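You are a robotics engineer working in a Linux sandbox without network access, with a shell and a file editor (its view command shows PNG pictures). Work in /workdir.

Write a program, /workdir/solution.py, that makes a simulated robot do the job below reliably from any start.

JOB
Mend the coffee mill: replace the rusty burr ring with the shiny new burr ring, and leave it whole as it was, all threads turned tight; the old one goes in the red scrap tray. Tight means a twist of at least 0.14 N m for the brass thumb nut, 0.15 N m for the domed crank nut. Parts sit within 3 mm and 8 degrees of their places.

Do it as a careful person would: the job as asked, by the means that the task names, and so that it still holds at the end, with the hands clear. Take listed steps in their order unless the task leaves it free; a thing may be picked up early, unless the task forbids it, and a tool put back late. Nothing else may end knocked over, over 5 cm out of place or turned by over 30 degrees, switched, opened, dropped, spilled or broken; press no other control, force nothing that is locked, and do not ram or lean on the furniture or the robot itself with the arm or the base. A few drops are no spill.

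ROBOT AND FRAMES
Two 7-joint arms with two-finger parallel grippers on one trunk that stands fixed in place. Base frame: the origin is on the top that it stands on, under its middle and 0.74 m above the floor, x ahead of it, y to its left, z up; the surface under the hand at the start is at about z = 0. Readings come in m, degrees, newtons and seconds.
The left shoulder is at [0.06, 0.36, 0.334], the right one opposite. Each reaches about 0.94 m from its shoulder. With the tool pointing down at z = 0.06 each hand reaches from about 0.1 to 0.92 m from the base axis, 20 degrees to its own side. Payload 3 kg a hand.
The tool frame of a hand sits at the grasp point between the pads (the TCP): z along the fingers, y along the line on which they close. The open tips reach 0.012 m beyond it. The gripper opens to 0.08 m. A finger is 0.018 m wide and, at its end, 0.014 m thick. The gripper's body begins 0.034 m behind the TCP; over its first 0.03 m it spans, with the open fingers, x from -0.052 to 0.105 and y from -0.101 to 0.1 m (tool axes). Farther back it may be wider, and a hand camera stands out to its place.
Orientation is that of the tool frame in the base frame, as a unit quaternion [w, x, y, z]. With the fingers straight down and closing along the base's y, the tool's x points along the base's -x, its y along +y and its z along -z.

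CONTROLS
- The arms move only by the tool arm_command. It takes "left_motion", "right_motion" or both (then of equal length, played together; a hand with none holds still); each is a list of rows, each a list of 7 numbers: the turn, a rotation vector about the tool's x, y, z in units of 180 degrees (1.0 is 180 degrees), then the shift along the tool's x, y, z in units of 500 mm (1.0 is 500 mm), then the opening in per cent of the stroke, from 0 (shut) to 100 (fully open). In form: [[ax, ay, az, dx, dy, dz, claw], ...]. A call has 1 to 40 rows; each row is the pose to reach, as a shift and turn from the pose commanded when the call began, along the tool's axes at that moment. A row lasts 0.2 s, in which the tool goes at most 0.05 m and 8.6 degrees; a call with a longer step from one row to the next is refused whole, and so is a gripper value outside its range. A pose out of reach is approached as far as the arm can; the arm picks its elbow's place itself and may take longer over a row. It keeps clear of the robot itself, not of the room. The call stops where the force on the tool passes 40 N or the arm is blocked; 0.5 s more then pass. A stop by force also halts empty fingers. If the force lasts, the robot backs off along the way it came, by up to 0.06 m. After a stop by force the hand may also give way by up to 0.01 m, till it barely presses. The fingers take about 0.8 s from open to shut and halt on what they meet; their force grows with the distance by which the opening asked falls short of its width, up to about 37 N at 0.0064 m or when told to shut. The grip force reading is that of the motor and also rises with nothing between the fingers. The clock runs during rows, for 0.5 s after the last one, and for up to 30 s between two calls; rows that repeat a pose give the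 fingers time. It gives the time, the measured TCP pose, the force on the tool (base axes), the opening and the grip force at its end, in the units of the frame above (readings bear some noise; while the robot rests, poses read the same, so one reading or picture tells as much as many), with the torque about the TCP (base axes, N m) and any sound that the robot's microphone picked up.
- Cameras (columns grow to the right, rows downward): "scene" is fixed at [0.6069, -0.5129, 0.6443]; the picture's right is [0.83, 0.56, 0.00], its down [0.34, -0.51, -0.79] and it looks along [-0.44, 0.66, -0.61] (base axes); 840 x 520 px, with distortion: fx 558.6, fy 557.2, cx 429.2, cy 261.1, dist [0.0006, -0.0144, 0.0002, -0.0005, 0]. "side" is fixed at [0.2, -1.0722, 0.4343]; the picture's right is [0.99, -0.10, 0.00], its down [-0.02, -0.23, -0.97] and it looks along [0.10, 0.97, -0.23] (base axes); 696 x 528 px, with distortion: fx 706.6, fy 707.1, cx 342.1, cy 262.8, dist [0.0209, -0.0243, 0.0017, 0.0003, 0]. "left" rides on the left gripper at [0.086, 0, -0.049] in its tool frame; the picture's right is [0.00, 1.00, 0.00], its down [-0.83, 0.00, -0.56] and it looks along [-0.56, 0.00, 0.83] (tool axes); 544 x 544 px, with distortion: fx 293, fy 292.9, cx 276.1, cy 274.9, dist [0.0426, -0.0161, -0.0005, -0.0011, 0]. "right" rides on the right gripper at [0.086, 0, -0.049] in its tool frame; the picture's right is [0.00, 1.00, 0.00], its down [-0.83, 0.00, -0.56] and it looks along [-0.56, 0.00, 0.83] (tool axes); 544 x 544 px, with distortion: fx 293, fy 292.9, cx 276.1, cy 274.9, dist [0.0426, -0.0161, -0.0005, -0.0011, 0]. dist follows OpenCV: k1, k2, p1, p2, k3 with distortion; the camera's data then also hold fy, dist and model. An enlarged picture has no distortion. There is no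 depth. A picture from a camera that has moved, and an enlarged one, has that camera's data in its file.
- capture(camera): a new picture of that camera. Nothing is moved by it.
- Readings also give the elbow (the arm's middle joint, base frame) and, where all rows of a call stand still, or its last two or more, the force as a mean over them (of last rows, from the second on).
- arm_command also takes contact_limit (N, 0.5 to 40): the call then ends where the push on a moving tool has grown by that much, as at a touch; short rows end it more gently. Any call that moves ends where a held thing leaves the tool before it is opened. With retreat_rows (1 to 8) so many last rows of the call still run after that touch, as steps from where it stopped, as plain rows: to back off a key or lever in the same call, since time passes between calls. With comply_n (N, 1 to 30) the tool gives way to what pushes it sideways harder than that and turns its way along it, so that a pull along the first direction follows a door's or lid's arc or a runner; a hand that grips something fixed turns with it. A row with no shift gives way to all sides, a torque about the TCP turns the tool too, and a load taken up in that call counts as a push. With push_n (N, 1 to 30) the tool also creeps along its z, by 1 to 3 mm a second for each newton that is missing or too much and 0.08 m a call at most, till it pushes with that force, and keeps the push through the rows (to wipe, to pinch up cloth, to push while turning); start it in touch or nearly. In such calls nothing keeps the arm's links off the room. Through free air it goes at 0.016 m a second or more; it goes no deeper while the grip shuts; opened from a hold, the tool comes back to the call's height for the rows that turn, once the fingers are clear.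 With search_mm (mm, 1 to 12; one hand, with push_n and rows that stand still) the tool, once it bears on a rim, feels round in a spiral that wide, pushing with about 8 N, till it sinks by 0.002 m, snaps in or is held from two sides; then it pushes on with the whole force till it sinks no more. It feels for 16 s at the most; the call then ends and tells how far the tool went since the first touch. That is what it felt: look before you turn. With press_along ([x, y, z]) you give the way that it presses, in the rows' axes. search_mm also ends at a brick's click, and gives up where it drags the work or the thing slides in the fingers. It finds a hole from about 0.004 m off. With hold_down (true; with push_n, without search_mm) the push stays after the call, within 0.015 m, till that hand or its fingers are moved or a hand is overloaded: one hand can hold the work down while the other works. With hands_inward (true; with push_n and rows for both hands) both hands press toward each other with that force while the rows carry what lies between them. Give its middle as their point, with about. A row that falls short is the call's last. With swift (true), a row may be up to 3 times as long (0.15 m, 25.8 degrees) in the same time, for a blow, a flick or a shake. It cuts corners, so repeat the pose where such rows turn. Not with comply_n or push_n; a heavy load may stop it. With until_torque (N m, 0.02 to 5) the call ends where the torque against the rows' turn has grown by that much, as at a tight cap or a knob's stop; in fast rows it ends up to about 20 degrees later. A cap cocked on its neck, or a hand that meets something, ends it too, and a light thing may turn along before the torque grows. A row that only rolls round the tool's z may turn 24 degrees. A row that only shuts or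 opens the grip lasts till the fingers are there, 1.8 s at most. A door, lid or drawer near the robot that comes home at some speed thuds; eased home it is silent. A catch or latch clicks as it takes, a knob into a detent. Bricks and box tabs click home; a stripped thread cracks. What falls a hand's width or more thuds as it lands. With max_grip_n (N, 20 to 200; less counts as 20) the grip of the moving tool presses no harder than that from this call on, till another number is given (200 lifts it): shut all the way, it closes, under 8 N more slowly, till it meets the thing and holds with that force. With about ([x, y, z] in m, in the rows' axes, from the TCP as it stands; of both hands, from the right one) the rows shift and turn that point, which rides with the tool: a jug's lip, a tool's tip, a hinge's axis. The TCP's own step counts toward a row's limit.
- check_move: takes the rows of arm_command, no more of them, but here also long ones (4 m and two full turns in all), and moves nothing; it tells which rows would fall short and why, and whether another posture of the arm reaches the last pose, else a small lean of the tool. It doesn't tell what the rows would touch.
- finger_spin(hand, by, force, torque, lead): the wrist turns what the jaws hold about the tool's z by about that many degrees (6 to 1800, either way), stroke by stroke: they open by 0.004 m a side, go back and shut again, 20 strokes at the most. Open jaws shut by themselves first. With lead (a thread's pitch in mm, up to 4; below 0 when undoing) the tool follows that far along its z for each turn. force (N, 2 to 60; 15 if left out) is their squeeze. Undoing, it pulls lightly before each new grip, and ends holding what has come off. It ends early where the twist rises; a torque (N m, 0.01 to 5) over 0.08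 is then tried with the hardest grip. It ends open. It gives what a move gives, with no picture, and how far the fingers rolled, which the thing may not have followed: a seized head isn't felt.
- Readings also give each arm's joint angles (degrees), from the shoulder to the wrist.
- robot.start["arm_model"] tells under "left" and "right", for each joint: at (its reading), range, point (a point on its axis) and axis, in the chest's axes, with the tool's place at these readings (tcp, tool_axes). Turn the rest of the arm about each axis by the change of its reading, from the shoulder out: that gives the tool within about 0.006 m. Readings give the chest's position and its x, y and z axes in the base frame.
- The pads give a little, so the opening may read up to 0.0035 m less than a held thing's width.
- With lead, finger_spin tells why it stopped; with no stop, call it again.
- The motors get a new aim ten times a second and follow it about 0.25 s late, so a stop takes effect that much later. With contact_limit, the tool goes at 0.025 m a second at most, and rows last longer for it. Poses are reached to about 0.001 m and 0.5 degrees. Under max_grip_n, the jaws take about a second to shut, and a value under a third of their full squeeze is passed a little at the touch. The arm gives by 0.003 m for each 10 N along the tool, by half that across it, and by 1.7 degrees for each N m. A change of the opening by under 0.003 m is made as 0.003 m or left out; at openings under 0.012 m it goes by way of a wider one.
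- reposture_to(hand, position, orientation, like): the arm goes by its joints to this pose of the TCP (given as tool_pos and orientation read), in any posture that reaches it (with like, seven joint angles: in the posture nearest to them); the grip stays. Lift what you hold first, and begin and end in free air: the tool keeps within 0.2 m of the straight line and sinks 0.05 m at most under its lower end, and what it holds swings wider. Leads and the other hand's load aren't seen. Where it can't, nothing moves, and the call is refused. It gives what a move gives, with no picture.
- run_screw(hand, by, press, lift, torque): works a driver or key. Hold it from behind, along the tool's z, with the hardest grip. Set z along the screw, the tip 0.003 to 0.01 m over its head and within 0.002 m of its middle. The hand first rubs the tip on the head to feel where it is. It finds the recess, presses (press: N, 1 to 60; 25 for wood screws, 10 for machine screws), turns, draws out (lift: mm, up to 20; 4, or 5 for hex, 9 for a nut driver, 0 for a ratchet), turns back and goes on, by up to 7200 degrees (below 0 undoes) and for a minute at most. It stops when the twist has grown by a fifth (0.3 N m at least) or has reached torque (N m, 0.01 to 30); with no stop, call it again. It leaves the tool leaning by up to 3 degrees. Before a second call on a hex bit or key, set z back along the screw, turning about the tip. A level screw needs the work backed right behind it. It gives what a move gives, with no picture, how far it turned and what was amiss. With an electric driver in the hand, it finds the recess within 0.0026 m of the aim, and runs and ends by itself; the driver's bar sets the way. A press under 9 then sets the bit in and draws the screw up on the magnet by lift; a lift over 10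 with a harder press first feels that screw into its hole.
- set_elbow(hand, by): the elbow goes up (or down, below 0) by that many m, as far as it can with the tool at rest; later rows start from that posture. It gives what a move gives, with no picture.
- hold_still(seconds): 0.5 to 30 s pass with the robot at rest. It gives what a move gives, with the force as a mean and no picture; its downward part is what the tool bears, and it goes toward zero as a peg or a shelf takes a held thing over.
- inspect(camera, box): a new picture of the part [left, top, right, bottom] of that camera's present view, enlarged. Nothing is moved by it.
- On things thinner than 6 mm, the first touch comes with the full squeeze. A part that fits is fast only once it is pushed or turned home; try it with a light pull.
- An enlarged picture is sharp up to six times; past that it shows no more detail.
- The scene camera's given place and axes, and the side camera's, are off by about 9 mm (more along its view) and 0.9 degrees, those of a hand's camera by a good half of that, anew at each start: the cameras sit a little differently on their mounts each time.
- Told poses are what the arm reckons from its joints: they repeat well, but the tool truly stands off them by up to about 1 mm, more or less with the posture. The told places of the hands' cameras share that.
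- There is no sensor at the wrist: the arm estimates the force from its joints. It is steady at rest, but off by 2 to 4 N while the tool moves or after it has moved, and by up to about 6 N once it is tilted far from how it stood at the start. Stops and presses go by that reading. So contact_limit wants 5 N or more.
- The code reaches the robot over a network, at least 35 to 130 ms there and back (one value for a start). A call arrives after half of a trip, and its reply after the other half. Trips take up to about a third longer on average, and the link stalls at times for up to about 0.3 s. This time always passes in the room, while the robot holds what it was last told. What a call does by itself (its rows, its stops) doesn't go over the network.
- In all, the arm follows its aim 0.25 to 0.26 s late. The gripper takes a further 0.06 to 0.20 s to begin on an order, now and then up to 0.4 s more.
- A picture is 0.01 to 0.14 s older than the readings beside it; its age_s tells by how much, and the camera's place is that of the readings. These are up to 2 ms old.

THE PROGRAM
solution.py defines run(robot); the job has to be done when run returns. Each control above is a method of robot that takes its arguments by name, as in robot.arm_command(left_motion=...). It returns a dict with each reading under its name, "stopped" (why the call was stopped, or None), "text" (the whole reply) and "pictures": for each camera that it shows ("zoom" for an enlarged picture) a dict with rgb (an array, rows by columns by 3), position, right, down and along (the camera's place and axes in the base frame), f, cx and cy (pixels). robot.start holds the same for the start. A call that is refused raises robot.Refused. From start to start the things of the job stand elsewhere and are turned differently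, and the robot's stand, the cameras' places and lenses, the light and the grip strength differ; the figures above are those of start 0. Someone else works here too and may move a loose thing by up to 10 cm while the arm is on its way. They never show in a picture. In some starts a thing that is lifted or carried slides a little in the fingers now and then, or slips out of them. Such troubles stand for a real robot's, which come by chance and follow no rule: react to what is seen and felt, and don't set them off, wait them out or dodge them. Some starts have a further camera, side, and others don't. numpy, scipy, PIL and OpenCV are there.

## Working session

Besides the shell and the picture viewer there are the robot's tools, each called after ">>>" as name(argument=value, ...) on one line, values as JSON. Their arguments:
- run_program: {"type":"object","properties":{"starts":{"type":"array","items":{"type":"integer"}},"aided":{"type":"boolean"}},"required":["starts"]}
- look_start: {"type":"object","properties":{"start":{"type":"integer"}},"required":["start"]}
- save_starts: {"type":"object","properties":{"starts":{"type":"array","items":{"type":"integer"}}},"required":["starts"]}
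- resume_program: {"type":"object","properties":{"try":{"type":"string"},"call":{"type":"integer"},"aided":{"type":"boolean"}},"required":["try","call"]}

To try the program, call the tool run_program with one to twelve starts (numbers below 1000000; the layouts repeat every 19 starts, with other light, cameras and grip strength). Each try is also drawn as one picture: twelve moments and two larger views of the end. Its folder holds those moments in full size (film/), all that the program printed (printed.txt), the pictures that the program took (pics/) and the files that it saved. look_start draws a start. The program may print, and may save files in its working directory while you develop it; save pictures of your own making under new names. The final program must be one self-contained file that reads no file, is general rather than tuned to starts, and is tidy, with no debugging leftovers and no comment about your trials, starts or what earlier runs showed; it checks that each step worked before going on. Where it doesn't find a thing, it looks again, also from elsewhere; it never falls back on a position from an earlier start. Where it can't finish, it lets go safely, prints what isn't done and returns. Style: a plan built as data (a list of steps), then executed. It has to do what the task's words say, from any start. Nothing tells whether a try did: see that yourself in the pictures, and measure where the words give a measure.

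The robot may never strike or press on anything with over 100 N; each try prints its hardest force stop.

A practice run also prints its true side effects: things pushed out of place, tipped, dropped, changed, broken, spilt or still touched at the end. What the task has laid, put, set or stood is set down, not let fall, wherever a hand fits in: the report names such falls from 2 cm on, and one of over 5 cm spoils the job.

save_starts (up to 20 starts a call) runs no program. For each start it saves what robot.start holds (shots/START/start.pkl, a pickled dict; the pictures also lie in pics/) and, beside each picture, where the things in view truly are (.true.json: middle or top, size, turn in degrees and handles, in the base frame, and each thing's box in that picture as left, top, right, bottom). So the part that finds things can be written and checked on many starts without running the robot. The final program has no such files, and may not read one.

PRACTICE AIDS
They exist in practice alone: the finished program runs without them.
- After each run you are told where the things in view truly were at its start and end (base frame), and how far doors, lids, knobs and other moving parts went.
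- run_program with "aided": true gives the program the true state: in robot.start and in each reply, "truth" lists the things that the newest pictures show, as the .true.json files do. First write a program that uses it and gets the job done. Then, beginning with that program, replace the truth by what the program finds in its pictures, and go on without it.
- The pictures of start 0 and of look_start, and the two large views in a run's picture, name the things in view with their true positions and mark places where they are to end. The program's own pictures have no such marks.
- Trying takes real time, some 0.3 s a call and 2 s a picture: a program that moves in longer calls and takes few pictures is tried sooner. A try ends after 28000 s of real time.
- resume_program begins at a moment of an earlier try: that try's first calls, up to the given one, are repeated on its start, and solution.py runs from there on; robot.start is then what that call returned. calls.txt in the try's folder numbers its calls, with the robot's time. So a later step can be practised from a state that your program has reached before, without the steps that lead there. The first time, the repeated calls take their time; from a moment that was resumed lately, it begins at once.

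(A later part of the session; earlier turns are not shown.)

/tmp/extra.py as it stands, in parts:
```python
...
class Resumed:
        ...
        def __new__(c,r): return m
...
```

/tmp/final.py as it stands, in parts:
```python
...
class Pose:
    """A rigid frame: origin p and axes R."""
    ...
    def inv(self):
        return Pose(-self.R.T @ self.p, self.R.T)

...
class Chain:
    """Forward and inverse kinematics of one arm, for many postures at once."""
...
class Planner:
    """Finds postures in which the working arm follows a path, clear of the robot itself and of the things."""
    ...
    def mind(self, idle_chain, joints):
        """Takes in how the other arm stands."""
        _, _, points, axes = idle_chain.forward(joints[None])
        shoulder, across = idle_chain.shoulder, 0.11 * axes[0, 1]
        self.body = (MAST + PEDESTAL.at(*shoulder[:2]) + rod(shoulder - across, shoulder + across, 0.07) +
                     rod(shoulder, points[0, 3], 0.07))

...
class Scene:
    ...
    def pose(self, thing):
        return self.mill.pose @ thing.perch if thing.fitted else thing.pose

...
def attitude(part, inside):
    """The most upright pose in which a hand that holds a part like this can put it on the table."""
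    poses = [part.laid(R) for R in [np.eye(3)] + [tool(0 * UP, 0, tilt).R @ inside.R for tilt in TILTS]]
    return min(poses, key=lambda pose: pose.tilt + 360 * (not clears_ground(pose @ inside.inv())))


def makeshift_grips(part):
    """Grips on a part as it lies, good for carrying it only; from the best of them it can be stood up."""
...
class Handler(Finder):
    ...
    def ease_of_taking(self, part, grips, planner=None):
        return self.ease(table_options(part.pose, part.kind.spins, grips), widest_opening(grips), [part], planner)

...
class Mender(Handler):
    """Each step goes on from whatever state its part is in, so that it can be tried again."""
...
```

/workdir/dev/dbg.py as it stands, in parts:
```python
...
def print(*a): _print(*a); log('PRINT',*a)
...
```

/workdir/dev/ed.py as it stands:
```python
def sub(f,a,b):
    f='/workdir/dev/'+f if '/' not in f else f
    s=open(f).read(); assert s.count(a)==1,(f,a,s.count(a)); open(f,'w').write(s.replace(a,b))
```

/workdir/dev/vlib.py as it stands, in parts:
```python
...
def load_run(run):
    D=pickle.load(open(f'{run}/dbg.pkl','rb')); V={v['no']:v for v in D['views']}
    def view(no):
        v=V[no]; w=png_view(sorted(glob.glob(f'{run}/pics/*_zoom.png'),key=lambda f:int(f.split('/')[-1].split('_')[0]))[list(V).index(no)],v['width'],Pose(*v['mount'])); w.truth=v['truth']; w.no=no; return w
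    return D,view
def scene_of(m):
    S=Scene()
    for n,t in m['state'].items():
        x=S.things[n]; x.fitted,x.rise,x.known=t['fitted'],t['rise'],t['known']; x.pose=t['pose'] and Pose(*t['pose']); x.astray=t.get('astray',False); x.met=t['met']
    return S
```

```bash
cd /workdir; cat dev/droptest.sh dev/dl.sh dev/mk.sh dev/dbg.py dev/vlib.py /tmp/ev2.py dev/res.py; ls dev; ls runs | tail -20
```

```text
# try call name seed drops
cd /workdir; (echo "NAME='$3'; SEED=$4; DROPS=$5"; cat dev/drop.py) > /tmp/x.py; python3 dev/res.py $1 $2 /tmp/x.py
# log part-key
grep -v "^ *#.*g[0-9.]* J[^a-z]*$" $1 | grep -v "travel\|=ease_if\|=check_load\|=lower" | awk -v k="$2" '/^ *T /{ if (match($0,k"\\[\\([^)]*\\)(, \\([^)]*\\))?\\]")) { s=substr($0,RSTART,RLENGTH); gsub(/[\[\]]/,"",s); pend=s }; next } { if (pend!="" && pend!=last && ($0 ~ /=locate|=best|PRINT|RESULT/)) { print "      T " pend; last=pend }; print }' | sed -E 's/ J\[[^]]*\]//; s/; the commanded pose.*//; s/np.float64//' | grep -v "changed by as much" | cut -c1-${3:-150}
#!/bin/bash
cd /workdir; cat dev/a[0-9]*_*.py > /tmp/final.py
if [ "$1" = final ]; then cp /tmp/final.py solution.py; else cat /tmp/final.py dev/dbg.py $1 > solution.py; fi; python3 -m py_compile solution.py; wc -l solution.py


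# ---- debugging wrappers (development only)
import builtins,traceback,pickle,time,functools
_print=builtins.print
def log(*a):
    with open('log.txt','a') as f: _print(*a,file=f)
def print(*a): _print(*a); log('PRINT',*a)
_S=dict(calls=0,t=0,truth={},views=[],depth=0,robot=None,mender=None)
def _p(P): return 'None' if P is None else f'({P.p[0]:.4f},{P.p[1]:.4f},{P.p[2]:.4f}|{P.yaw:.1f},{P.tilt:.1f})'
def _d(P): return f'{(P.p*1000).round(1)}{np.degrees(rotvec(P.R)).round(1)}'
_SH={'coffee mill box':'box','shiny new burr ring':'new','rusty burr ring':'rusty','copper hopper':'hopper','mill crank':'crank','brass thumb nut':'thumb','domed crank nut':'dome','red scrap tray':'tray','leaflet':'leaf'}
class Spy:
    def __init__(s,r): s._r=r; s.start=_S['start']=r.start; s.Refused=r.Refused
    def __getattr__(s,n):
        f=getattr(s._r,n)
        def g(**k):
            try: r=f(**k)
            except s.Refused as e: log('  REFUSED',n,str(e)[:200]); raise
            _S['calls']+=1; _S['t']=r.get('time',_S['t'])
            if n=='check_move':
                if 'fall short' in r['text']: log('  CHECK',r['text'][:260].replace('\n',' '))
                return r
            ex=' | '.join(l for l in r['text'].split('\n') if not l.startswith(('left_','right_','chest','time','head','stops so far'))).split('joints allow')[0]
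            if n!='inspect':
                h='left' if 'left_motion' in k or k.get('hand')=='left' else 'right'; m=k.get(h+'_motion',[])
                log(f"    #{_S['calls']} t{_S['t']} {h[0].upper()}{n[:3]}{len(m)} p{np.round(r[h+'_tool_pos'],4).tolist()} F{r[h+'_ft_force']} Tz{r[h+'_wrist_torque'][2]} w{r[h+'_gripper_width']} g{r[h+'_gripper_force']} J{np.round(r[h+'_joint angles']).astype(int).tolist()}",r['stopped'] or '',ex[:200] if len(ex)>12 else '')
            ch=[]; seen={}
            for x in r.get('truth',[]):
                if x['name'] in _SH:
                    nm=_SH[x['name']]; seen.setdefault(nm,[]).append((x.get('centre'),x.get('yaw'),x.get('tilt')))
            for nm,v in seen.items():
                if _S['truth'].get(nm)!=v: ch.append(f'{nm}{v}'); _S['truth'][nm]=v
            if ch: log('        T',' '.join(ch))
            return r
        return g
def _wrap(cls,name,pre=None,post=None):
    f=getattr(cls,name)
    @functools.wraps(f)
    def g(s,*a,**k):
        if _S.get('quiet'): return f(s,*a,**k)
        nm=' '.join(x.name for x in a if isinstance(x,Thing))
        if pre: log(f'  {name} {nm}',pre(s,*a,**k) if callable(pre) else '')
        t0=time.process_time(); r=f(s,*a,**k)
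        if post: log(f'  ={name} {nm}',post(s,r,*a,**k))
        return r
    setattr(cls,name,g); return g
_look=Arm.look
def look(s,*a,**k):
    v=_look(s,*a,**k); v.no=_S['calls']; _S['views'].append(dict(no=v.no,width=s.width,mount=(s.mount.p,s.mount.R),truth=dict(_S['truth']))); return v
Arm.look=look
_match=match; _M=[]
def match(views,shape,pose,freedom,reach,others=Shape(),mount_play=np.zeros(6)):
    r=_match(views,shape,pose,freedom,reach,others,mount_play); nos=[v.no for v in views]; _S['best']=(nos,max(round(r[1],2),_S['best'][1] if _S.get('best',[0])[0]==nos else 0)); _S['last']=(nos,round(r[1],2)); return r
def _state():
    m=_S['mender']; return {n:dict(met=t.met,fitted=t.fitted,rise=t.rise,known=t.known,astray=t.astray,pose=t.pose and (t.pose.p,t.pose.R)) for n,t in m.scene.things.items()}
def _rec(kind,thing,pose,**k):
    m=_S['mender']; _M.append(dict(kind=kind,name=thing.name,views=_S['last'][0],support=_S['last'][1],pose=(pose.p,pose.R),state=_state(),load=m.load and (m.load.part.name,m.load.inside.p,m.load.inside.R),**k))
    return ''
_wrap(Mender,'best_match',post=lambda s,r,t,*a:_rec('best',t,r[0])+f"{_p(r[0])} {_S['last']} was {_p(t.pose)}")
_wrap(Mender,'guesses',post=lambda s,r,t,*a:[_p(x) for x in r])
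_wrap(Mender,'calibrate',True,post=lambda s,r:f"{_p(s.scene.mill.pose)} {_d(NOMINAL_MOUNT.inv()@s.arm.mount)} {_S['last']}")
_wrap(Mender,'travel',lambda s,r:f'merit {r.merit:.2f} to {_p(r.path[0])} end {_p(r.path[-1])} q{np.degrees(r.posture).round()}')
_wrap(Mender,'check_load',post=lambda s,r,*a:(_S.update(last=_S['best']) or '')+_rec('hand',s.load.part,s.load.seen)+f"{s.load.part.name} {'fresh' if a else ''} inside {_d(s.load.inside@s.load.grip.hold)} seen {_d(s.load.seen@s.load.grip.hold)} {_S['last']}")
_wrap(Arm,'resists',post=lambda s,r,t:f'{t:.3f} {r}'); _wrap(Mender,'change_arms',True)
_wrap(Mender,'lower',post=lambda s,r,g:f'err {(((s.arm.pose@s.load.inside).p-g.p)*1000).round(1)} F{s.arm.force} {s.load.part.name}')
_wrap(Mender,'confirm',post=lambda s,r,p,l:f"{_d(r)} {_S['best']}")
_wrap(Mender,'ease_if_turned',post=lambda s,r,w:f'{w} {r:.2f}'); _wrap(Mender,'ease_of_taking',post=lambda s,r,p,g,*a:f'{len(g)} grips {r:.2f} {len(a)}')
_locate=Finder.locate
def locate(s,part,views,spot,reach):
    _S['quiet']=True; t0=time.process_time()
    try: r=_locate(s,part,views,spot,reach)
    finally: _S['quiet']=False
    _S['last']=([v.no for v in views],round(r[1],2))
    if r[0]: _rec('locate',part,r[0],spot=spot,reach=reach)
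    log(f"  =locate {part.name} at {spot.round(3)} {_p(r[0])} mid {r[0] and r[0].out(part.middle).round(4)} {_S['last']} {time.process_time()-t0:.0f}s"); return r
Finder.locate=locate
_wrap(Arm,'feel_in',True)
for _n in ('take_off','pick_up','park','insert','unscrew','screw_down','find','recover','hunt','shift','turn_mill'): _wrap(Mender,_n,True)
def _step(f,i):
    def g(m,*a):
        _S['mender']=m; _S['step']=i; log(f"STEP {getattr(f,'func',f).__name__} {a[0].name if a else ''} call {_S['calls']} t{_S['t']}")
        pickle.dump(_dump(m),open(f"state_{_S['calls']}.pkl",'wb'))
        return f(m,*a)
    return g
def _dump(m):
    P=lambda x:x and (x.p,x.R)
    return dict(things={n:dict(fitted=t.fitted,rise=t.rise,known=t.known,met=t.met,astray=t.astray,pose=P(t.pose)) for n,t in m.scene.things.items()},mount=P(m.right.mount),aim=P(m.arm.aim),opening=m.arm.opening,bare=np.packbits(m.bare),
        load=m.load and (m.load.part.name,P(m.load.grip.hold),tuple(m.load.grip[1:]),P(m.load.inside),P(m.load.seen)),step=_S.get('step'),first_yaw=m.scene.first_yaw,model={k:_S['start'][k] for k in('arm_model','chest position','chest axes')})
PLAN=[(w,_step(f,i),n) for i,(w,f,n) in enumerate(PLAN)]
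_run=run
def run(robot):
    try: _run(Spy(robot))
    except Exception: print('EXC',traceback.format_exc()[-700:])
    if _S['mender']: pickle.dump(_dump(_S['mender']),open(f"state_{_S['calls']}.pkl",'wb'))
    log('END',_S['t'],_S['calls']); pickle.dump(dict(views=_S['views'],matches=_M),open('dbg.pkl','wb'))
import glob,json,pickle,time,os
for _f in sorted(glob.glob('/workdir/dev/a[0-9]_*.py')): exec(compile(open(_f).read(),_f,'exec'))
def load_views(f,tags=None):
    out=[]
    for v in pickle.load(open(f,'rb')):
        if tags and v['tag'] not in tags: continue
        p=dict(v['pic'])
        if 'dist' in p:
            p['rgb']=cv2.undistort(p['rgb'],np.array([[p['f'],0,p['cx']],[0,p['fy'],p['cy']],[0,0,1]]),np.array(p['dist']))
        w=View(p,finger_shape(v['width']),NOMINAL_MOUNT); w.tag=v['tag']; w.truth=v.get('truth',[]); out.append(w)
    return out
def png_view(f,width,mount=NOMINAL_MOUNT):
    p=json.load(open(f.replace('.png','.json'))); p['rgb']=cv2.imread(f)[...,::-1].copy()
    if 'dist' in p: p['rgb']=cv2.undistort(p['rgb'],np.array([[p['f'],0,p['cx']],[0,p['fy'],p['cy']],[0,0,1]]),np.array(p['dist']))
    return View(p,finger_shape(width),mount)
def overlay(view,shapes,scale=1.5,gamma=0.7):
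    im=cv2.resize((255*(view.image/255)**gamma).astype(np.uint8)[...,::-1],None,fx=scale,fy=scale,interpolation=cv2.INTER_CUBIC).copy()
    allS=sum(shapes,Shape())
    for s in shapes:
        pts,_=view.outline(s,allS,spacing=4)
        for u in view.pixels(pts): cv2.circle(im,(int(round(((u[0]+.5)*scale-.5)*16)),int(round(((u[1]+.5)*scale-.5)*16))),12,(0,255,0),-1,cv2.LINE_AA,4)
    return im
def sheet(ims,cols,f='/tmp/m.png'):
    ims=list(ims)+[np.zeros_like(ims[0])]*(-len(ims)%cols)
    cv2.imwrite(f,np.vstack([np.hstack(ims[i:i+cols]) for i in range(0,len(ims),cols)]))
def ortho(view,pose,half,n=700,grid=0.005,gamma=0.7):
    g=(np.arange(n)-n/2)*2*half/n; X,Y=np.meshgrid(g,-g); P=pose.out(np.stack([X,Y,0*X],-1))
    im=cv2.remap((255*(view.image/255)**gamma).astype(np.uint8)[...,::-1],view.pixels(P).astype(np.float32),None,cv2.INTER_CUBIC).copy()
    k=int(half/grid)
    for i in range(-k,k+1):
        u=int(round(n/2+i*grid*n/2/half))
        for j in range(-k,k+1): cv2.circle(im,(u,int(round(n/2+j*grid*n/2/half))),2 if i*j==0 else 1,(0,255,0),-1)
        if i%2==0: cv2.putText(im,f'{i*grid*1000:.0f}',(u-8,12),0,0.4,(255,255,0),1)
    return im
def mill_truth(views):
    for v in views:
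        for t in v.truth:
            if t['name']=='coffee mill box': return standing(vec(*t['centre'][:2]),t['yaw'])
def mdesc(m):
    d=NOMINAL_MOUNT.inv()@m; return f'{(d.p*1000).round(2)} {np.degrees(rotvec(d.R)).round(2)}'
def whole():
    return BOX+HOPPER.placed(standing(0.09*UP,45))+THUMB_NUT.at(*STUDS[0][:2],0.095)+THUMB_NUT.at(*STUDS[1][:2],0.095)+CRANK.at(0,0,0.147)+DOME_NUT.at(0,0,0.161)
def truth_of(run):
    T={}
    for v in pickle.load(open(f'{run}/views.pkl','rb')):
        for t in v['truth']: T[t['name']]=t
    s=run.split('start')[1]
    for f in glob.glob(f'/workdir/shots/{s}/pics/*.true.json'):
        for t in json.load(open(f))['things']: T.setdefault(t['name'],t)
    return T
def tpose(t): return standing(vec(*(t.get('centre') or t['top'])[:2]),t['yaw'])
def load_run(run):
    D=pickle.load(open(f'{run}/dbg.pkl','rb')); V={v['no']:v for v in D['views']}
    def view(no):
        v=V[no]; w=png_view(sorted(glob.glob(f'{run}/pics/*_zoom.png'),key=lambda f:int(f.split('/')[-1].split('_')[0]))[list(V).index(no)],v['width'],Pose(*v['mount'])); w.truth=v['truth']; w.no=no; return w
    return D,view
def scene_of(m):
    S=Scene()
    for n,t in m['state'].items():
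        x=S.things[n]; x.fitted,x.rise,x.known=t['fitted'],t['rise'],t['known']; x.pose=t['pose'] and Pose(*t['pose']); x.astray=t.get('astray',False); x.met=t['met']
    return S
import sys,os
os.environ['OMP_NUM_THREADS']='1'
exec(open('/workdir/dev/vlib.py').read())
SH={'new burr ring':'new','rusty burr ring':'rusty','hopper':'hopper','crank':'crank','first thumb nut':'thumb','second thumb nut':'thumb','domed nut':'dome'}
class P0:
    body=MAST; own_pedestal=PEDESTAL.at(0.06,-0.36)
for run in sys.argv[1:]:
    D,view=load_run('/workdir/runs/'+run)
    ms=[m for m in D['matches'] if m['kind']=='locate']
    for m in ms[:int(os.environ.get('K',25))]:
        F=Finder.__new__(Finder); F.scene=S=scene_of(m); F.planner=P0; t=S.things[m['name']]; V=[view(n) for n in m['views']]
        t0=time.time(); P,sc=F.locate(t,V,m['spot'],m['reach'])
        tr=V[-1].truth.get(SH[t.name],[]); err=min([np.linalg.norm(np.array(x[0])-P.out(t.middle)) for x in tr]+[9]) if P else 9
        near=min([level_gap(x[0],m['spot']) for x in tr]+[9])
        print(run,m['views'],t.name,m['reach'],f'truth off spot {near:.3f}','TRUE ' if err<0.01 else 'false',f'old {m["support"]} new {sc:.2f}',P and f'tilt {P.tilt:.1f} z {P.p[2]:.4f} err {err:.4f}',f'{time.time()-t0:.0f}s',flush=True)
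import sys,base64,zlib,subprocess
run,call,x=sys.argv[1:4]
blob=base64.b64encode(zlib.compress(open(f'/workdir/runs/{run}/state_{call}.pkl','rb').read())).decode()
src=f'''
import base64,zlib
_STATE=pickle.loads(zlib.decompress(base64.b64decode("{blob}")))
class Resumed:
    def __init__(s,robot):
        s._r=robot; s.start=dict(robot.hold_still(seconds=0.5)); s.start.update(_STATE['model'])
        s.start['pictures']={{h:robot.capture(camera=h)['pictures'][h] for h in ('left','right')}}; s.Refused=robot.Refused
    def __getattr__(s,n): return getattr(s._r,n)
def restore(R):
    m=Mender(R); D=_STATE; P=lambda x:x and Pose(*x)
    for n,t in D['things'].items():
        x=m.scene.things[n]; x.fitted,x.rise,x.known,x.met,x.pose=t['fitted'],t['rise'],t['known'],t['met'],P(t['pose']); x.astray=t.get('astray',False)
    m.scene.first_yaw=D.get('first_yaw',m.scene.mill.pose.yaw)
    m.arm.mount=P(D['mount']); m.arm.opening=D['opening']; m.bare=np.unpackbits(D['bare'])[:m.bare.size].reshape(m.bare.shape)>0
    m.planner.mind(m.idle.chain,m.idle.joints); _S['mender']=m; m.arm.calibrated=True
    if D['load']:
        n,h,g,i,s=D['load']; m.load=Load(m.scene.things[n],Grip(P(h),*g),P(i),P(s))
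    return m
def go_on(m,R,first=None,last=None):
    global PLAN,Mender
    PLAN=PLAN[_STATE['step'] if first is None else first:last]; K=Mender
    class Again(K):
        def __new__(c,r): return m
    Mender=Again
    _run(R)
def run(robot):
    R=Spy(Resumed(robot))
    try: main(restore(R),R)
    except Exception: print('EXC',traceback.format_exc()[-900:])
    log('END',_S['t'],_S['calls']); pickle.dump(dict(views=_S['views'],matches=_M),open('dbg.pkl','wb'))
'''+open(x).read()
open('/tmp/extra.py','w').write(src); subprocess.run(['/workdir/dev/mk.sh','/tmp/extra.py'])
a1_frames.py
a2_shapes.py
a3_sight.py
a4_search.py
a5_reach.py
a6_arm.py
a7_things.py
a8_worker.py
a9_mender.py
ana.py
brief.sh
dbg.py
dl.sh
drop.py
droptest.sh
ed.py
lib0.py
mk.sh
mkx.sh
mock.py
mockall.sh
mont.py
nut.sh
p1_geom.py
p2_arm.py
planmap.py
reachscan.py
res.py
sl.sh
slides.py
tw.py
v.py
vlib.py
x_lib.py
x_s3.py
043_start62
043_start67
044_start53
045_start49
045_start50
045_start53
045_start60
045_start67
046_start5
046_start50
046_start53
046_start6
046_start60
047_start60
047_start68
047_start69
047_start71
048_start71
049_start6
050_start68
```

```bash
cd /workdir; cat dev/drop.py; cat dev/v.py; bash dev/dl.sh runs/050_start68/log.txt thumb | head -120
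```

```text
def main(m,R):
    rng=np.random.default_rng(SEED); part=m.scene.things[NAME]; home=part.pose.p.copy()
    for i,(share,tilt,height) in enumerate(DROPS+[(None,0,0)]):
        c0,t0,ok=_S['calls'],time.time(),False
        for a in range(8):
            try:
                m.get_ready()
                if not m.load:
                    if part.fitted: m.take_off(part)
                    else: m.fetch(part,m.usable_grips(part))
                if m.load and m.load.grip.fits: ok=True; break
            except (Trouble,R.Refused) as e: log('PRINT',e); m.recover()
        print('RESULT',i,ok,'attempts',a,'calls',c0,_S['calls'],f'{time.time()-t0:.0f}s'); pickle.dump(_dump(m),open(f"state_{_S['calls']}.pkl",'wb'))
        if not ok or share is None: break
        place=home+share*(m.scene.mill.pose.p-home)+rng.normal(0,0.012,3); place[2]=height
        m.begin([(rng.random()*0.5,[Pose(place,turn('z',yaw)@turn('y',tilt)@m.load.grip.hold.R)],None) for yaw in range(0,360,30)])
        m.arm.grip(0.08); R.hold_still(seconds=2); log('DROPPED',share,tilt,place.round(3))
        m.recover(); part.shifts=0; pickle.dump(_dump(m),open(f"state_{_S['calls']}.pkl",'wb'))
    m.withdraw()
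import sys
exec(open('/workdir/dev/vlib.py').read())
run=sys.argv[1]; D,view=load_run('/workdir/runs/'+run); ims=[]
for no in map(int,sys.argv[2].split(',')):
    v=view(no); m=[m for m in D['matches'] if no in m['views']]
    if not m: ims.append(overlay(v,[],1.0)); continue
    m=m[-1]; S=scene_of(m); t=S.things[m['name']]
    P=v.tool@Pose(*m['pose']) if m['kind']=='hand' else Pose(*m['pose'])
    im=overlay(v,[S.shape(t).placed(P)],1.0); cv2.putText(im,f"{no} {m['name']} {m['support']}",(5,20),0,0.6,(0,255,255),2); ims.append(im)
sheet(ims,min(3,len(ims)))
  =ease_of_taking first thumb nut 1 grips 1.96 0
  pick_up first thumb nut 
      T thumb(0.256, 0.111, 0.008, 141.0, 0), (0.292, 0.039, 0.008, -179.0, 0)
  =best_match first thumb nut (0.2547,0.1124,0.0000|90.2,0.0) ([6, 8], 0.72) was (0.2557,0.1124,0.0000|90.2,0.0)
      T thumb(0.255, 0.111, 0.038, 140.0, 0), (0.292, 0.039, 0.008, -179.0, 0)
PRINT RESULT 0 True attempts 0 calls 0 14 12s
DROPPED 0.1 20 [0.261 0.145 0.26 ]
  recover  
  find first thumb nut 
  hunt first thumb nut 
      T thumb(0.442, 0.086, 0.008, -54.0, 180), (0.292, 0.039, 0.008, -179.0, 0)
  =locate first thumb nut at [0.263 0.145 0.   ] (0.2197,0.0773,0.0000|0.0,0.0) mid [0.2197 0.0773 0.008 ] ([29, 31], (0.01)) 5s
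  =guesses first thumb nut ['(0.4360,0.0880,0.0000|0.0,0.0)', '(0.7680,-0.0600,0.0000|0.0,0.0)', '(0.7640,-0.0240,0.0000|0.0,0.0)']
  =locate first thumb nut at [0.436 0.088 0.   ] (0.4417,0.0868,0.0159|-174.9,178.3) mid [0.4419 0.0867 0.0079] ([52, 54], (0.71)) 4s
  shift first thumb nut 
  =ease_of_taking first thumb nut 144 grips 0.15 0
  =ease_of_taking first thumb nut 144 grips 0.16 1
  change_arms  
  calibrate  
PRINT the hand finds no way there
  recover  
  change_arms  
  shift first thumb nut 
  =ease_of_taking first thumb nut 144 grips 0.15 0
  =ease_of_taking first thumb nut 144 grips 0.16 1
  pick_up first thumb nut 
  =best_match first thumb nut (0.4405,0.0869,0.0185|-177.2,177.8) ([69], 0.79) was (0.4417,0.0868,0.0159|-174.9,178.3)
  =locate first thumb nut at [0.442 0.087 0.008] (0.4406,0.0869,0.0184|-172.3,177.7) mid [0.4409 0.0868 0.0104] ([69], (0.76)) 2s
  park  
  find first thumb nut 
  hunt first thumb nut 
      T thumb(0.35, 0.061, 0.008, 44.0, 180), (0.292, 0.039, 0.008, -179.0, 0)
  =locate first thumb nut at [0.353 0.076 0.   ] (0.3481,0.0618,0.0000|0.0,0.0) mid [0.3481 0.0618 0.008 ] ([93, 95], (0.74)) 5s
  =ease_of_taking first thumb nut 1 grips 1.97 0
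  pick_up first thumb nut 
  =best_match first thumb nut (0.3490,0.0601,0.0000|0.0,0.0) ([101, 103], 0.46) was (0.3481,0.0618,0.0000|0.0,0.0)
  =best_match first thumb nut (0.3490,0.0601,0.0000|-6.0,0.0) ([101, 103], 0.48) was (0.3481,0.0618,0.0000|0.0,0.0)
  =locate first thumb nut at [0.348 0.062 0.008] (0.3490,0.0602,0.0000|0.0,0.0) mid [0.349  0.0602 0.008 ] ([101, 103], (0.68)) 3s
      T thumb(0.35, 0.059, 0.038, 43.0, 180), (0.292, 0.039, 0.008, -179.0, 0)
PRINT RESULT 1 True attempts 1 calls 23 109 116s
DROPPED 0.3 60 [0.267 0.182 0.2  ]
  recover  
  find first thumb nut 
  hunt first thumb nut 
      T thumb(0.304, 0.184, 0.011, 93.0, 90), (0.292, 0.039, 0.008, -179.0, 0)
  =locate first thumb nut at [0.261 0.182 0.   ] (0.2948,0.1841,0.0116|-87.8,90.0) mid [0.3028 0.1845 0.0116] ([125, 127], (0.69)) 5s
  shift first thumb nut 
  =ease_of_taking first thumb nut 24 grips 1.28 0
  pick_up first thumb nut 
  =best_match first thumb nut (0.2953,0.1845,0.0152|-13.0,83.3) ([133], 0.73) was (0.2948,0.1841,0.0116|-87.8,90.0)
  =locate first thumb nut at [0.303 0.185 0.012] (0.3064,0.1858,0.0141|176.6,177.6) mid [0.3068 0.1856 0.0061] ([133], (0.39)) 2s
  park  
  find first thumb nut 
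  hunt first thumb nut 
      T thumb(0.354, 0.071, 0.008, -120.0, 0), (0.292, 0.039, 0.008, -179.0, 0)
  =locate first thumb nut at [0.352 0.076 0.   ] (0.3539,0.0715,0.0000|-2.0,0.0) mid [0.3539 0.0715 0.008 ] ([157, 159], (0.87)) 5s
  =ease_of_taking first thumb nut 1 grips 1.97 0
  pick_up first thumb nut 
  =best_match first thumb nut (0.3546,0.0723,0.0000|-2.0,0.0) ([165, 167], 0.74) was (0.3539,0.0715,0.0000|-2.0,0.0)
  =locate first thumb nut at [0.354 0.072 0.008] (0.3546,0.0723,0.0000|-0.5,0.0) mid [0.3546 0.0723 0.008 ] ([165, 167], (0.61)) 4s
      T thumb(0.354, 0.071, 0.038, -120.0, 0), (0.292, 0.039, 0.008, -179.0, 0)
PRINT RESULT 2 True attempts 0 calls 119 173 78s
DROPPED 0.75 15 [0.265 0.312 0.26 ]
  recover  
  find first thumb nut 
  hunt first thumb nut 
      T thumb(0.258, 0.209, 0.011, -46.0, 90), (0.292, 0.039, 0.008, -179.0, 0)
  =locate first thumb nut at [0.27  0.344 0.11 ] (0.2834,0.3247,0.1536|10.5,92.6) mid [0.2754 0.3242 0.1532] ([188, 190], (0.3)) 6s
  =locate first thumb nut at [0.265 0.311 0.   ] (0.2953,0.2462,0.0087|-35.6,91.7) mid [0.2892 0.2515 0.0085] ([196, 198], (0.04)) 2s
  =guesses first thumb nut ['(0.2560,0.2080,0.0000|0.0,0.0)', '(0.7640,0.5800,0.0000|0.0,0.0)', '(0.7680,-0.0480,0.0000|0.0,0.0)']
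  =locate first thumb nut at [0.256 0.208 0.   ] (0.2625,0.2146,0.0111|-16.0,90.3) mid [0.2568 0.209  0.0111] ([219, 221], (0.66)) 4s
  shift first thumb nut 
  =ease_of_taking first thumb nut 24 grips 1.40 0
  pick_up first thumb nut 
  =best_match first thumb nut (0.2640,0.2148,0.0132|-116.3,83.6) ([227], 0.79) was (0.2625,0.2146,0.0111|-16.0,90.3)
  =locate first thumb nut at [0.257 0.209 0.011] (0.2638,0.2147,0.0131|-139.2,82.2) mid [0.2581 0.2091 0.0142] ([227], (0.76)) 1s
  park  
  find first thumb nut 
  hunt first thumb nut 
      T thumb(0.351, 0.075, 0.011, -82.0, 44), (0.292, 0.039, 0.008, -179.0, 0)
  =locate first thumb nut at [0.352 0.076 0.   ] (0.3580,0.0816,0.0107|-133.8,88.0) mid [0.3509 0.0777 0.0109] ([251, 253], (0.31)) 5s
  =guesses first thumb nut ['(0.3480,0.0720,0.0000|0.0,0.0)', '(0.7680,-0.0520,0.0000|0.0,0.0)', '(0.7680,-0.1080,0.0000|0.0,0.0)']
  =locate first thumb nut at [0.348 0.072 0.   ] (0.3483,0.0770,0.0019|0.6,10.5) mid [0.3497 0.0768 0.0097] ([274, 276], (0.29)) 5s
  =locate first thumb nut at [0.472 0.076 0.   ] (0.4368,0.0452,0.0127|-176.5,95.2) mid [0.4447 0.0447 0.012 ] ([282, 284], (0.05)) 3s
  =locate first thumb nut at [0.412 0.18  0.   ] (0.4510,0.1579,0.0114|-95.6,89.9) mid [0.4584 0.1548 0.0114] ([290, 292], (0.1)) 5s
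  =locate first thumb nut at [0.292 0.18  0.   ] (0.2866,0.2471,0.0000|0.0,0.0) mid [0.2866 0.2471 0.008 ] ([298, 300], (0.06)) 5s
  =locate first thumb nut at [0.232 0.076 0.   ] (0.2348,0.0600,0.0113|-73.8,89.4) mid [0.2311 0.0529 0.0113] ([306, 308], (0.25)) 5s
  =locate first thumb nut at [ 0.292 -0.028  0.   ] (0.2977,0.0270,0.0000|0.0,0.0) mid [0.2977 0.027  0.008 ] ([314, 316], (0.13)) 5s
  =locate first thumb nut at [ 0.412 -0.028  0.   ] (0.4543,0.0437,0.0000|2.8,0.0) mid [0.4543 0.0437 0.008 ] ([322, 324], (0.15)) 5s
  shift first thumb nut 
  =ease_of_taking first thumb nut 24 grips 1.33 0
  pick_up first thumb nut 
  =best_match first thumb nut (0.3585,0.0817,0.0132|-10.2,94.7) ([330, 332], 0.37) was (0.3580,0.0816,0.0107|-133.8,88.0)
  =best_match first thumb nut (0.3585,0.0817,0.0132|-19.7,94.8) ([330, 332], 0.36) was (0.3580,0.0816,0.0107|-133.8,88.0)
  =locate first thumb nut at [0.351 0.078 0.011] (0.3410,0.0757,0.0124|-168.0,98.8) mid [0.3488 0.0772 0.0112] ([330, 332], (0.28)) 4s
  park  
  find first thumb nut 
  hunt first thumb nut 
      T thumb(0.353, 0.071, 0.011, 10.0, 44), (0.292, 0.039, 0.008, -179.0, 0)
  =locate first thumb nut at [0.352 0.076 0.   ] (0.3582,0.0647,0.0115|-87.2,92.0) mid [0.3532 0.0709 0.0113] ([356, 358], (0.39)) 5s
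  shift first thumb nut 
  =ease_of_taking first thumb nut 24 grips 1.08 0
  pick_up first thumb nut 
  =best_match first thumb nut (0.3598,0.0662,0.0142|-43.3,106.6) ([364], 0.39) was (0.3582,0.0647,0.0115|-87.2,92.0)
  =best_match first thumb nut (0.3605,0.0670,0.0168|-33.6,107.9) ([364], 0.56) was (0.3582,0.0647,0.0115|-87.2,92.0)
  =locate first thumb nut at [0.353 0.071 0.011] (0.3486,0.0615,0.0130|-153.3,91.4) mid [0.3514 0.069  0.0128] ([364], (0.35)) 2s
PRINT the first thumb nut has moved
  recover  
  find domed nut 
  =best_match domed nut (0.3262,-0.0217,0.0000|90.2,0.0) ([372], 0.55) was (0.3276,-0.0205,0.0000|90.2,0.0)
  find first thumb nut 
  hunt first thumb nut 
  =locate first thumb nut at [0.354 0.071 0.   ] (0.3525,0.0715,0.0000|0.0,0.0) mid [0.3525 0.0715 0.008 ] ([378, 380], (0.27)) 5s
  =guesses first thumb nut ['(0.3480,0.0720,0.0000|0.0,0.0)', '(0.7680,-0.0520,0.0000|0.0,0.0)', '(0.7680,-0.0160,0.0000|0.0,0.0)']
  =locate first thumb nut at [0.348 0.072 0.   ] (0.3582,0.0649,0.0107|155.7,89.6) mid [0.3532 0.0712 0.0108] ([401, 403], (0.37)) 5s
  =locate first thumb nut at [0.474 0.071 0.   ] (0.4603,0.0161,0.0116|-111.5,92.7) mid [0.4615 0.024  0.0113] ([409, 411], (0.07)) 3s
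  =locate first thumb nut at [0.414 0.175 0.   ] (0.4518,0.1636,0.0109|164.4,92.5) mid [0.4595 0.1616 0.0105] ([417, 419], (0.09)) 5s
  =locate first thumb nut at [0.294 0.175 0.   ] (0.2729,0.2472,0.0000|0.0,0.0) mid [0.2729 0.2472 0.008 ] ([425, 427], (0.07)) 5s
  =locate first thumb nut at [0.234 0.071 0.   ] (0.1735,0.0961,0.0116|58.2,91.2) mid [0.1694 0.0892 0.0114] ([433, 435], (0.1)) 4s
  =locate first thumb nut at [ 0.294 -0.033  0.   ] (0.2967,0.0271,0.0056|-5.4,4.7) mid [0.2967 0.0265 0.0136] ([441, 443], (0.2)) 5s
```

```bash
cd /workdir; python3 dev/v.py 050_start68 93,95,101,103,157,165,251,253,330 && python3 -c "
import cv2; im=cv2.imread('/tmp/m.png'); print(im.shape)"
```

```text
(1632, 1632, 3)
```

View /tmp/m.png

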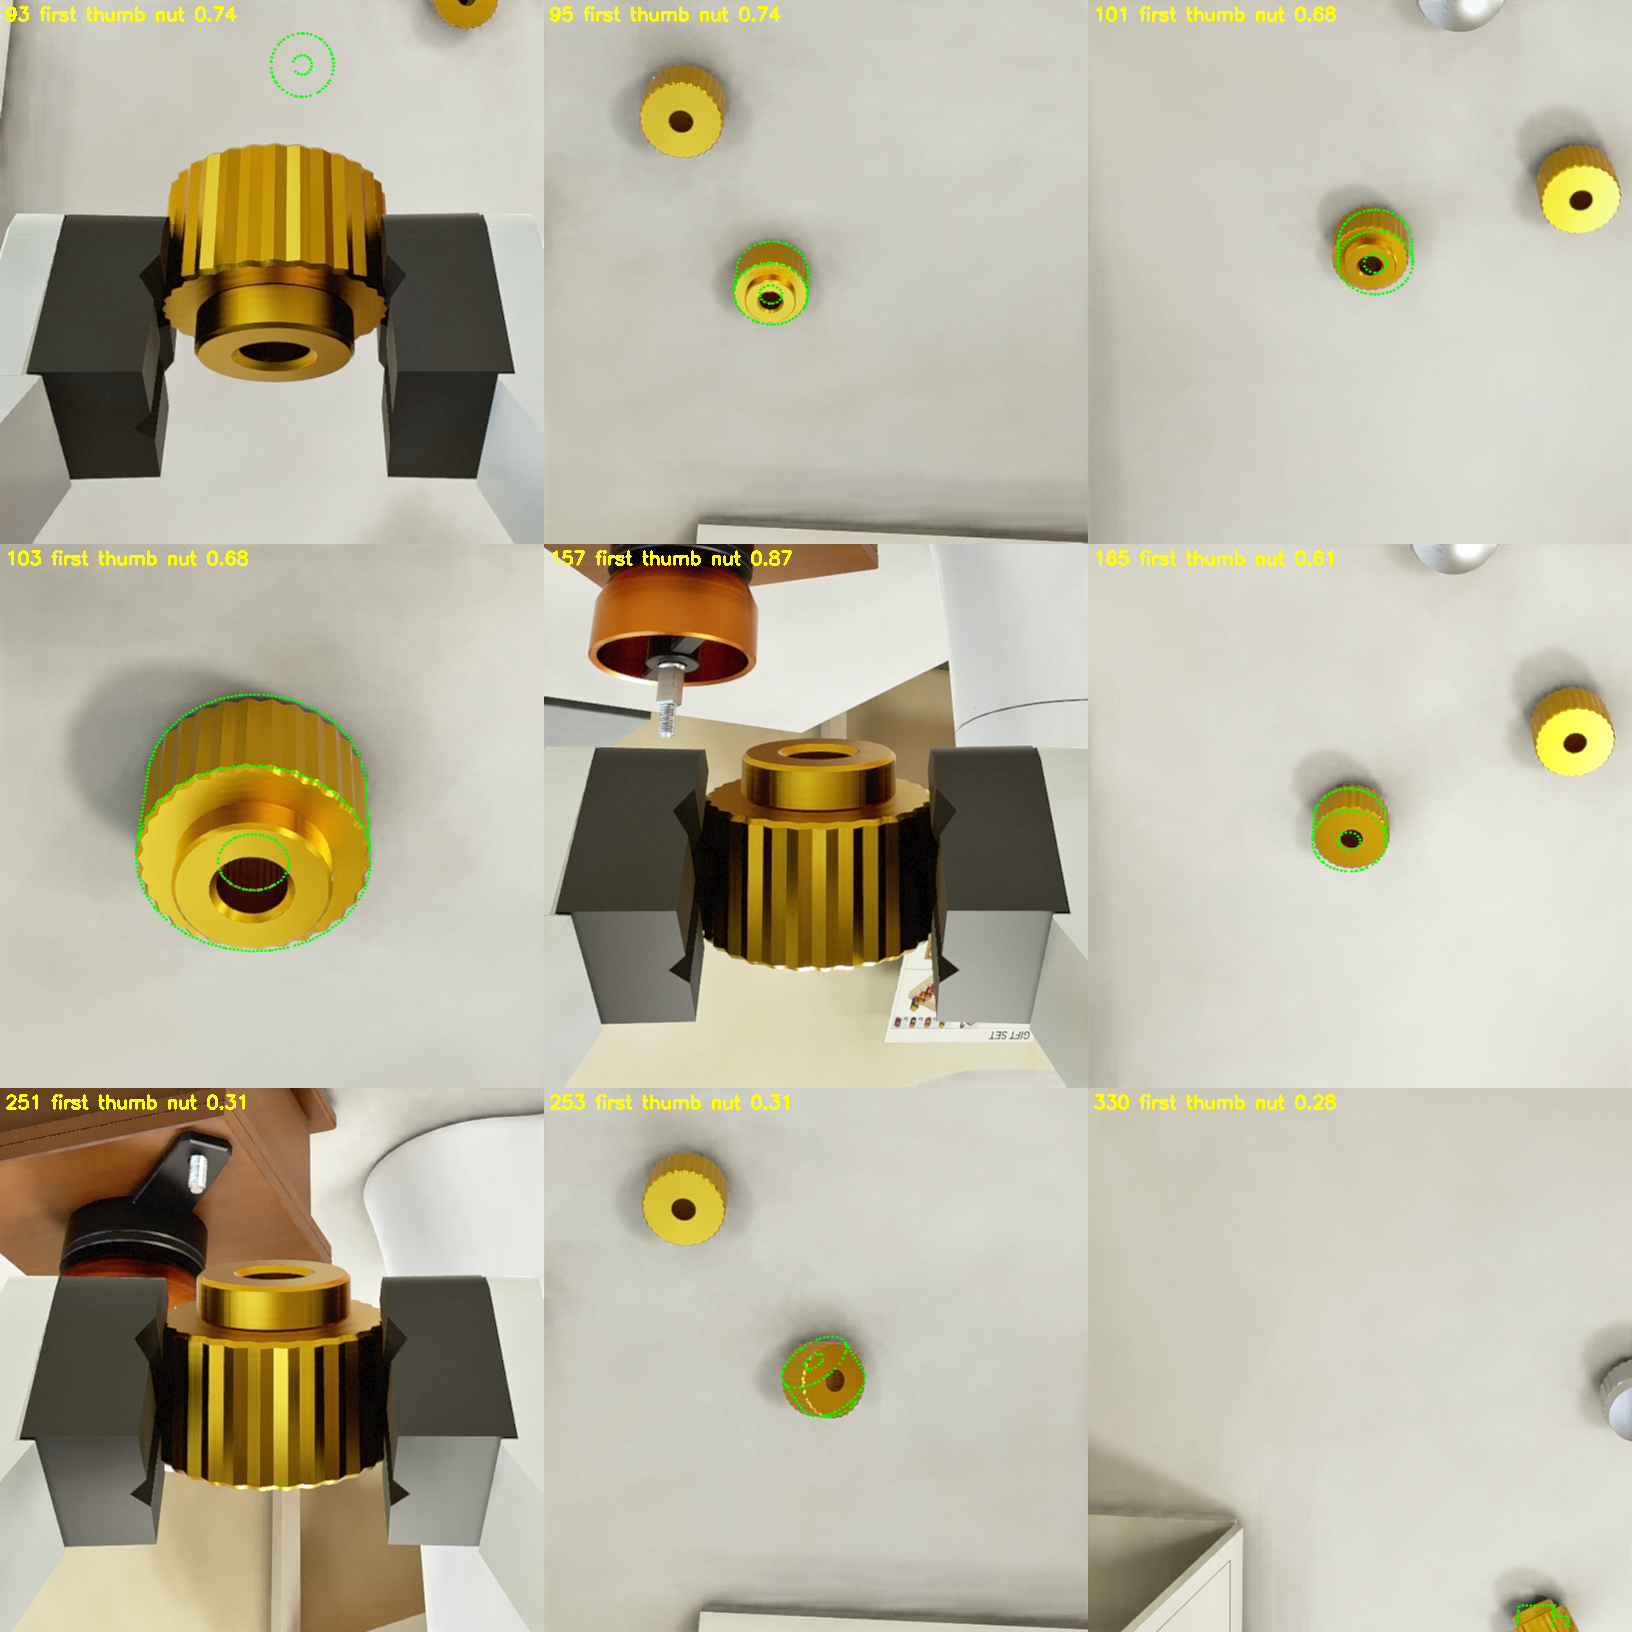

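```bash
cd /workdir; ls runs/050_start68/pics | head -8; python3 - <<'E'
exec(open('/workdir/dev/ed.py').read())
sub('vlib.py',"[list(V).index(no)]","[list(V).index(no)-len(V)]")
E
grep "=check_load" runs/050_start68/log.txt | sed -E 's/inside.*seen//' | cut -c1-150 | head -30; grep -A12 "pick_up first" runs/050_start68/log.txt | sed -n 14,32p | cut -c1-170; cat dev/ed.py
```

```text
1003_zoom.json
1003_zoom.png
1009_zoom.json
1009_zoom.png
1011_zoom.json
1011_zoom.png
1016_zoom.json
1016_zoom.png
  =check_load  first thumb nut fresh  [ 0.1 -0.  -1. ][ 0.1  0.9 -0. ] ([13], 0.84)
  =check_load  first thumb nut fresh  [-1.7  0.   1.9][-0.1  2.3  0. ] ([74], 0.77)
  =check_load  first thumb nut   [-1.8  0.   2. ][-0.1  2.   0.1] ([81], 0.8)
  =check_load  first thumb nut fresh  [-1.2  0.1  3.3][ 0.1 -0.3  0. ] ([108], 0.66)
  =check_load  first thumb nut fresh  [-5.2  0.   3.2][ 0.1  6.9 -0.1] ([138], 0.81)
  =check_load  first thumb nut   [-5.2 -0.   3.2][ 0.1  6.7 -0.1] ([145], 0.85)
  =check_load  first thumb nut fresh  [-0.2  0.  -1. ][0.1 1.  0.1] ([172], 0.8)
  =check_load  first thumb nut fresh  [-3.  -0.1  1.6][ 0.3 -4.5 -0.3] ([232], 0.7)
  =check_load  first thumb nut   [-3.  -0.1  1.5][ 0.3 -6.4 -0.5] ([239], 0.68)
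  =check_load  first thumb nut fresh  [ 1.1  0.9 -1.6][-0.1  0.9  0.1] ([337], 0.37)
  =check_load  first thumb nut   [ 1.1  1.  -1.6][-0.2  1.1  0.2] ([344], 0.36)
--
  pick_up first thumb nut 
  travel  merit 0.15 to (0.4420,0.0866,0.2600|170.1,168.0) end (0.4420,0.0866,0.2600|170.1,168.0) q[ 50.   9.   2. 120. -15.  46.  72.]
    #64 t735.2 Rrep0 p[0.442, 0.0873, 0.2596] F[-1.1, -0.8, 2.5] Tz-0.05 w0.0801 g0.1 J[50, 9, 1, 120, -15, 46, 72]  
    #65 t736.0 Rarm1 p[0.4423, 0.0871, 0.2598] F[-1.0, -0.8, 2.5] Tz-0.06 w0.0801 g0.0 J[50, 9, 1, 120, -15, 46, 72]  
    #67 t737.2 Rarm1 p[0.4423, 0.0871, 0.2598] F[-1.0, -0.7, 2.4] Tz-0.07 w0.0399 g0.1 J[50, 9, 1, 120, -15, 46, 72]  
    #68 t739.0 Rarm6 p[0.4415, 0.0862, 0.0754] F[-0.6, -0.2, 0.0] Tz0.03 w0.0399 g0.0 J[52, 29, -2, 122, -23, 25, 81]  
  =best_match first thumb nut (0.4405,0.0869,0.0185|-177.2,177.8) ([69], 0.79) was (0.4417,0.0868,0.0159|-174.9,178.3)
  =locate first thumb nut at [0.442 0.087 0.008] (0.4406,0.0869,0.0184|-172.3,177.7) mid [0.4409 0.0868 0.0104] ([69], np.float64(0.76)) 2s
    #70 t742.0 Rarm1 p[0.4407, 0.0871, 0.0757] F[-0.2, -0.2, 0.3] Tz-0.01 w0.0399 g0.0 J[52, 29, -2, 122, -22, 26, 83]  
    #71 t742.8 Rarm1 p[0.4407, 0.0872, 0.0758] F[-0.3, -0.1, 0.2] Tz0.01 w0.0399 g0.1 J[52, 29, -2, 122, -22, 26, 82]  
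    #72 t746.0 Rarm13 p[0.4408, 0.0867, 0.0183] F[0.7, 0.6, -0.1] Tz-0.15 w0.0399 g0.1 J[54, 37, -4, 119, -24, 20, 85]  
    #73 t747.1 Rarm1 p[0.4407, 0.0867, 0.0182] F[0.6, 0.5, -0.3] Tz-0.15 w0.0206 g37.1 J[54, 37, -4, 119, -24, 20, 85]  
  =check_load  first thumb nut fresh inside [-0.8  0.   0.3][-0.   1.4 -0. ] seen [-1.7  0.   1.9][-0.1  2.3  0. ] ([74], 0.77)
--
  pick_up first thumb nut 
  travel  merit 1.97 to (0.3481,0.0618,0.2600|-120.0,180.0) end (0.3481,0.0618,0.2600|180.0,180.0) q[ 58.  -1.  -2. 131.  -0.  50.  -4.]
    #96 t782.0 Rrep0 p[0.3483, 0.062, 0.2597] F[0.9, -0.7, 1.4] Tz-0.2 w0.0799 g0.1 J[64, -1, -9, 131, 0, 50, -4]  
    #97 t782.8 Rarm1 p[0.3483, 0.0619, 0.2598] F[0.9, -0.6, 1.3] Tz-0.19 w0.0799 g0.0 J[64, -1, -9, 131, 0, 50, -4]  
def sub(f,a,b):
    f='/workdir/dev/'+f if '/' not in f else f
    s=open(f).read(); assert s.count(a)==1,(f,a,s.count(a)); open(f,'w').write(s.replace(a,b))
```

```bash
cd /workdir; grep -h "=check_load" runs/04[5-7]*/log.txt | awk '{print $2,$3,($0~/fresh/?"fresh":"carried"), $NF}' | tr -d ')' | awk '{k=$1" "$2" "$3; v[k]=v[k]" "$4} END{for(k in v) print k":"v[k]}' | sort | python3 -c "
import sys,numpy as np
for l in sys.stdin:
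    k,v=l.split(':'); v=np.sort(list(map(float,v.split()))); print(k,len(v),v[:5],np.median(v))"; grep -l "left the tool" runs/0[34]*/log.txt | wc -l; grep -c "left the tool" runs/04[3-7]*/log.txt
```

```text
crank fresh fresh 30 [0.51 0.52 0.55 0.56 0.57] 0.65
crank inside carried 35 [0.6  0.61 0.61 0.64 0.64] 0.7
domed nut carried 24 [0.68 0.69 0.73 0.74 0.75] 0.78
domed nut fresh 24 [0.61 0.68 0.69 0.71 0.72] 0.78
first thumb carried 36 [0.71 0.78 0.78 0.8  0.82] 0.85
first thumb fresh 27 [0.7  0.71 0.72 0.72 0.72] 0.81
hopper fresh fresh 25 [0.48 0.49 0.49 0.5  0.51] 0.54
hopper inside carried 32 [0.49 0.49 0.49 0.5  0.51] 0.57
new burr carried 22 [0.54 0.56 0.57 0.61 0.64] 0.72
new burr fresh 21 [0.6  0.61 0.62 0.63 0.65] 0.71
rusty burr carried 13 [0.5  0.58 0.6  0.61 0.63] 0.64
rusty burr fresh 12 [0.61 0.68 0.69 0.69 0.7 ] 0.7
second thumb carried 24 [0.32 0.78 0.79 0.8  0.81] 0.85
second thumb fresh 23 [0.   0.7  0.73 0.74 0.77] 0.81
14
runs/043_start47/log.txt:0
runs/043_start49/log.txt:2
runs/043_start50/log.txt:2
runs/043_start53/log.txt:0
runs/043_start55/log.txt:0
runs/043_start60/log.txt:6
runs/043_start62/log.txt:0
runs/043_start67/log.txt:2
runs/044_start53/log.txt:0
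runs/045_start49/log.txt:0
runs/045_start50/log.txt:0
runs/045_start53/log.txt:1
runs/045_start60/log.txt:2
runs/045_start67/log.txt:1
runs/046_start5/log.txt:2
runs/046_start50/log.txt:2
runs/046_start53/log.txt:0
runs/046_start6/log.txt:2
runs/046_start60/log.txt:5
runs/047_start60/log.txt:0
runs/047_start68/log.txt:0
runs/047_start69/log.txt:0
runs/047_start71/log.txt:3
```

```bash
cd /workdir; ls runs/050_start68/state_*; cat > /tmp/t1.py <<'E'
import os
os.environ['OMP_NUM_THREADS']='1'
exec(open('/workdir/dev/vlib.py').read())
D,view=load_run('/workdir/runs/050_start68')
ST=pickle.load(open('/workdir/runs/050_start68/state_23.pkl','rb'))
m=[m for m in D['matches'] if m['kind']=='locate' and m['views']==[52,54]][0]
F=Mender.__new__(Mender); F.scene=S=scene_of(m); F.load=None
ch=Chain(ST['model'],'right'); F.planner=Planner(ch); F.planner.mind(Chain(ST['model'],'left'),np.radians([-140,25,0,50,0,95,0]))
t=S.things[m['name']]; t.pose=Pose(*m['pose']); t.known=True
G=makeshift_grips(t)
for g in G[:12]: 
    d=t.pose@g.hold; print(round(g.drawback,2),round(d.tilt),d.p.round(4),round(attitude(t,g.hold.inv()).tilt))
for db in sorted({round(g.drawback,1) for g in G}):
    gs=[g for g in G if round(g.drawback,1)==db]; print(db,len(gs),F.ease_of_taking(t,gs))
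E
python3 /tmp/t1.py
```

```text
runs/050_start68/state_109.pkl
runs/050_start68/state_119.pkl
runs/050_start68/state_14.pkl
runs/050_start68/state_173.pkl
runs/050_start68/state_182.pkl
runs/050_start68/state_23.pkl
runs/050_start68/state_754.pkl
0.88 156 [0.442  0.0867 0.0156] 113
0.92 168 [0.442  0.0867 0.0156] 125
0.96 180 [0.442  0.0867 0.0156] 137
0.97 165 [0.442  0.0867 0.0156] 142
0.92 150 [0.442  0.0867 0.0156] 127
0.88 138 [0.442  0.0867 0.0156] 115
0.88 156 [0.442  0.0867 0.0156] 113
0.92 168 [0.442  0.0867 0.0156] 125
0.96 180 [0.442  0.0867 0.0156] 137
0.97 165 [0.442  0.0867 0.0156] 142
0.92 150 [0.442  0.0867 0.0156] 127
0.88 138 [0.442  0.0867 0.0156] 115
0.9 96 0.148416842776107
1.0 48 -9.0
```

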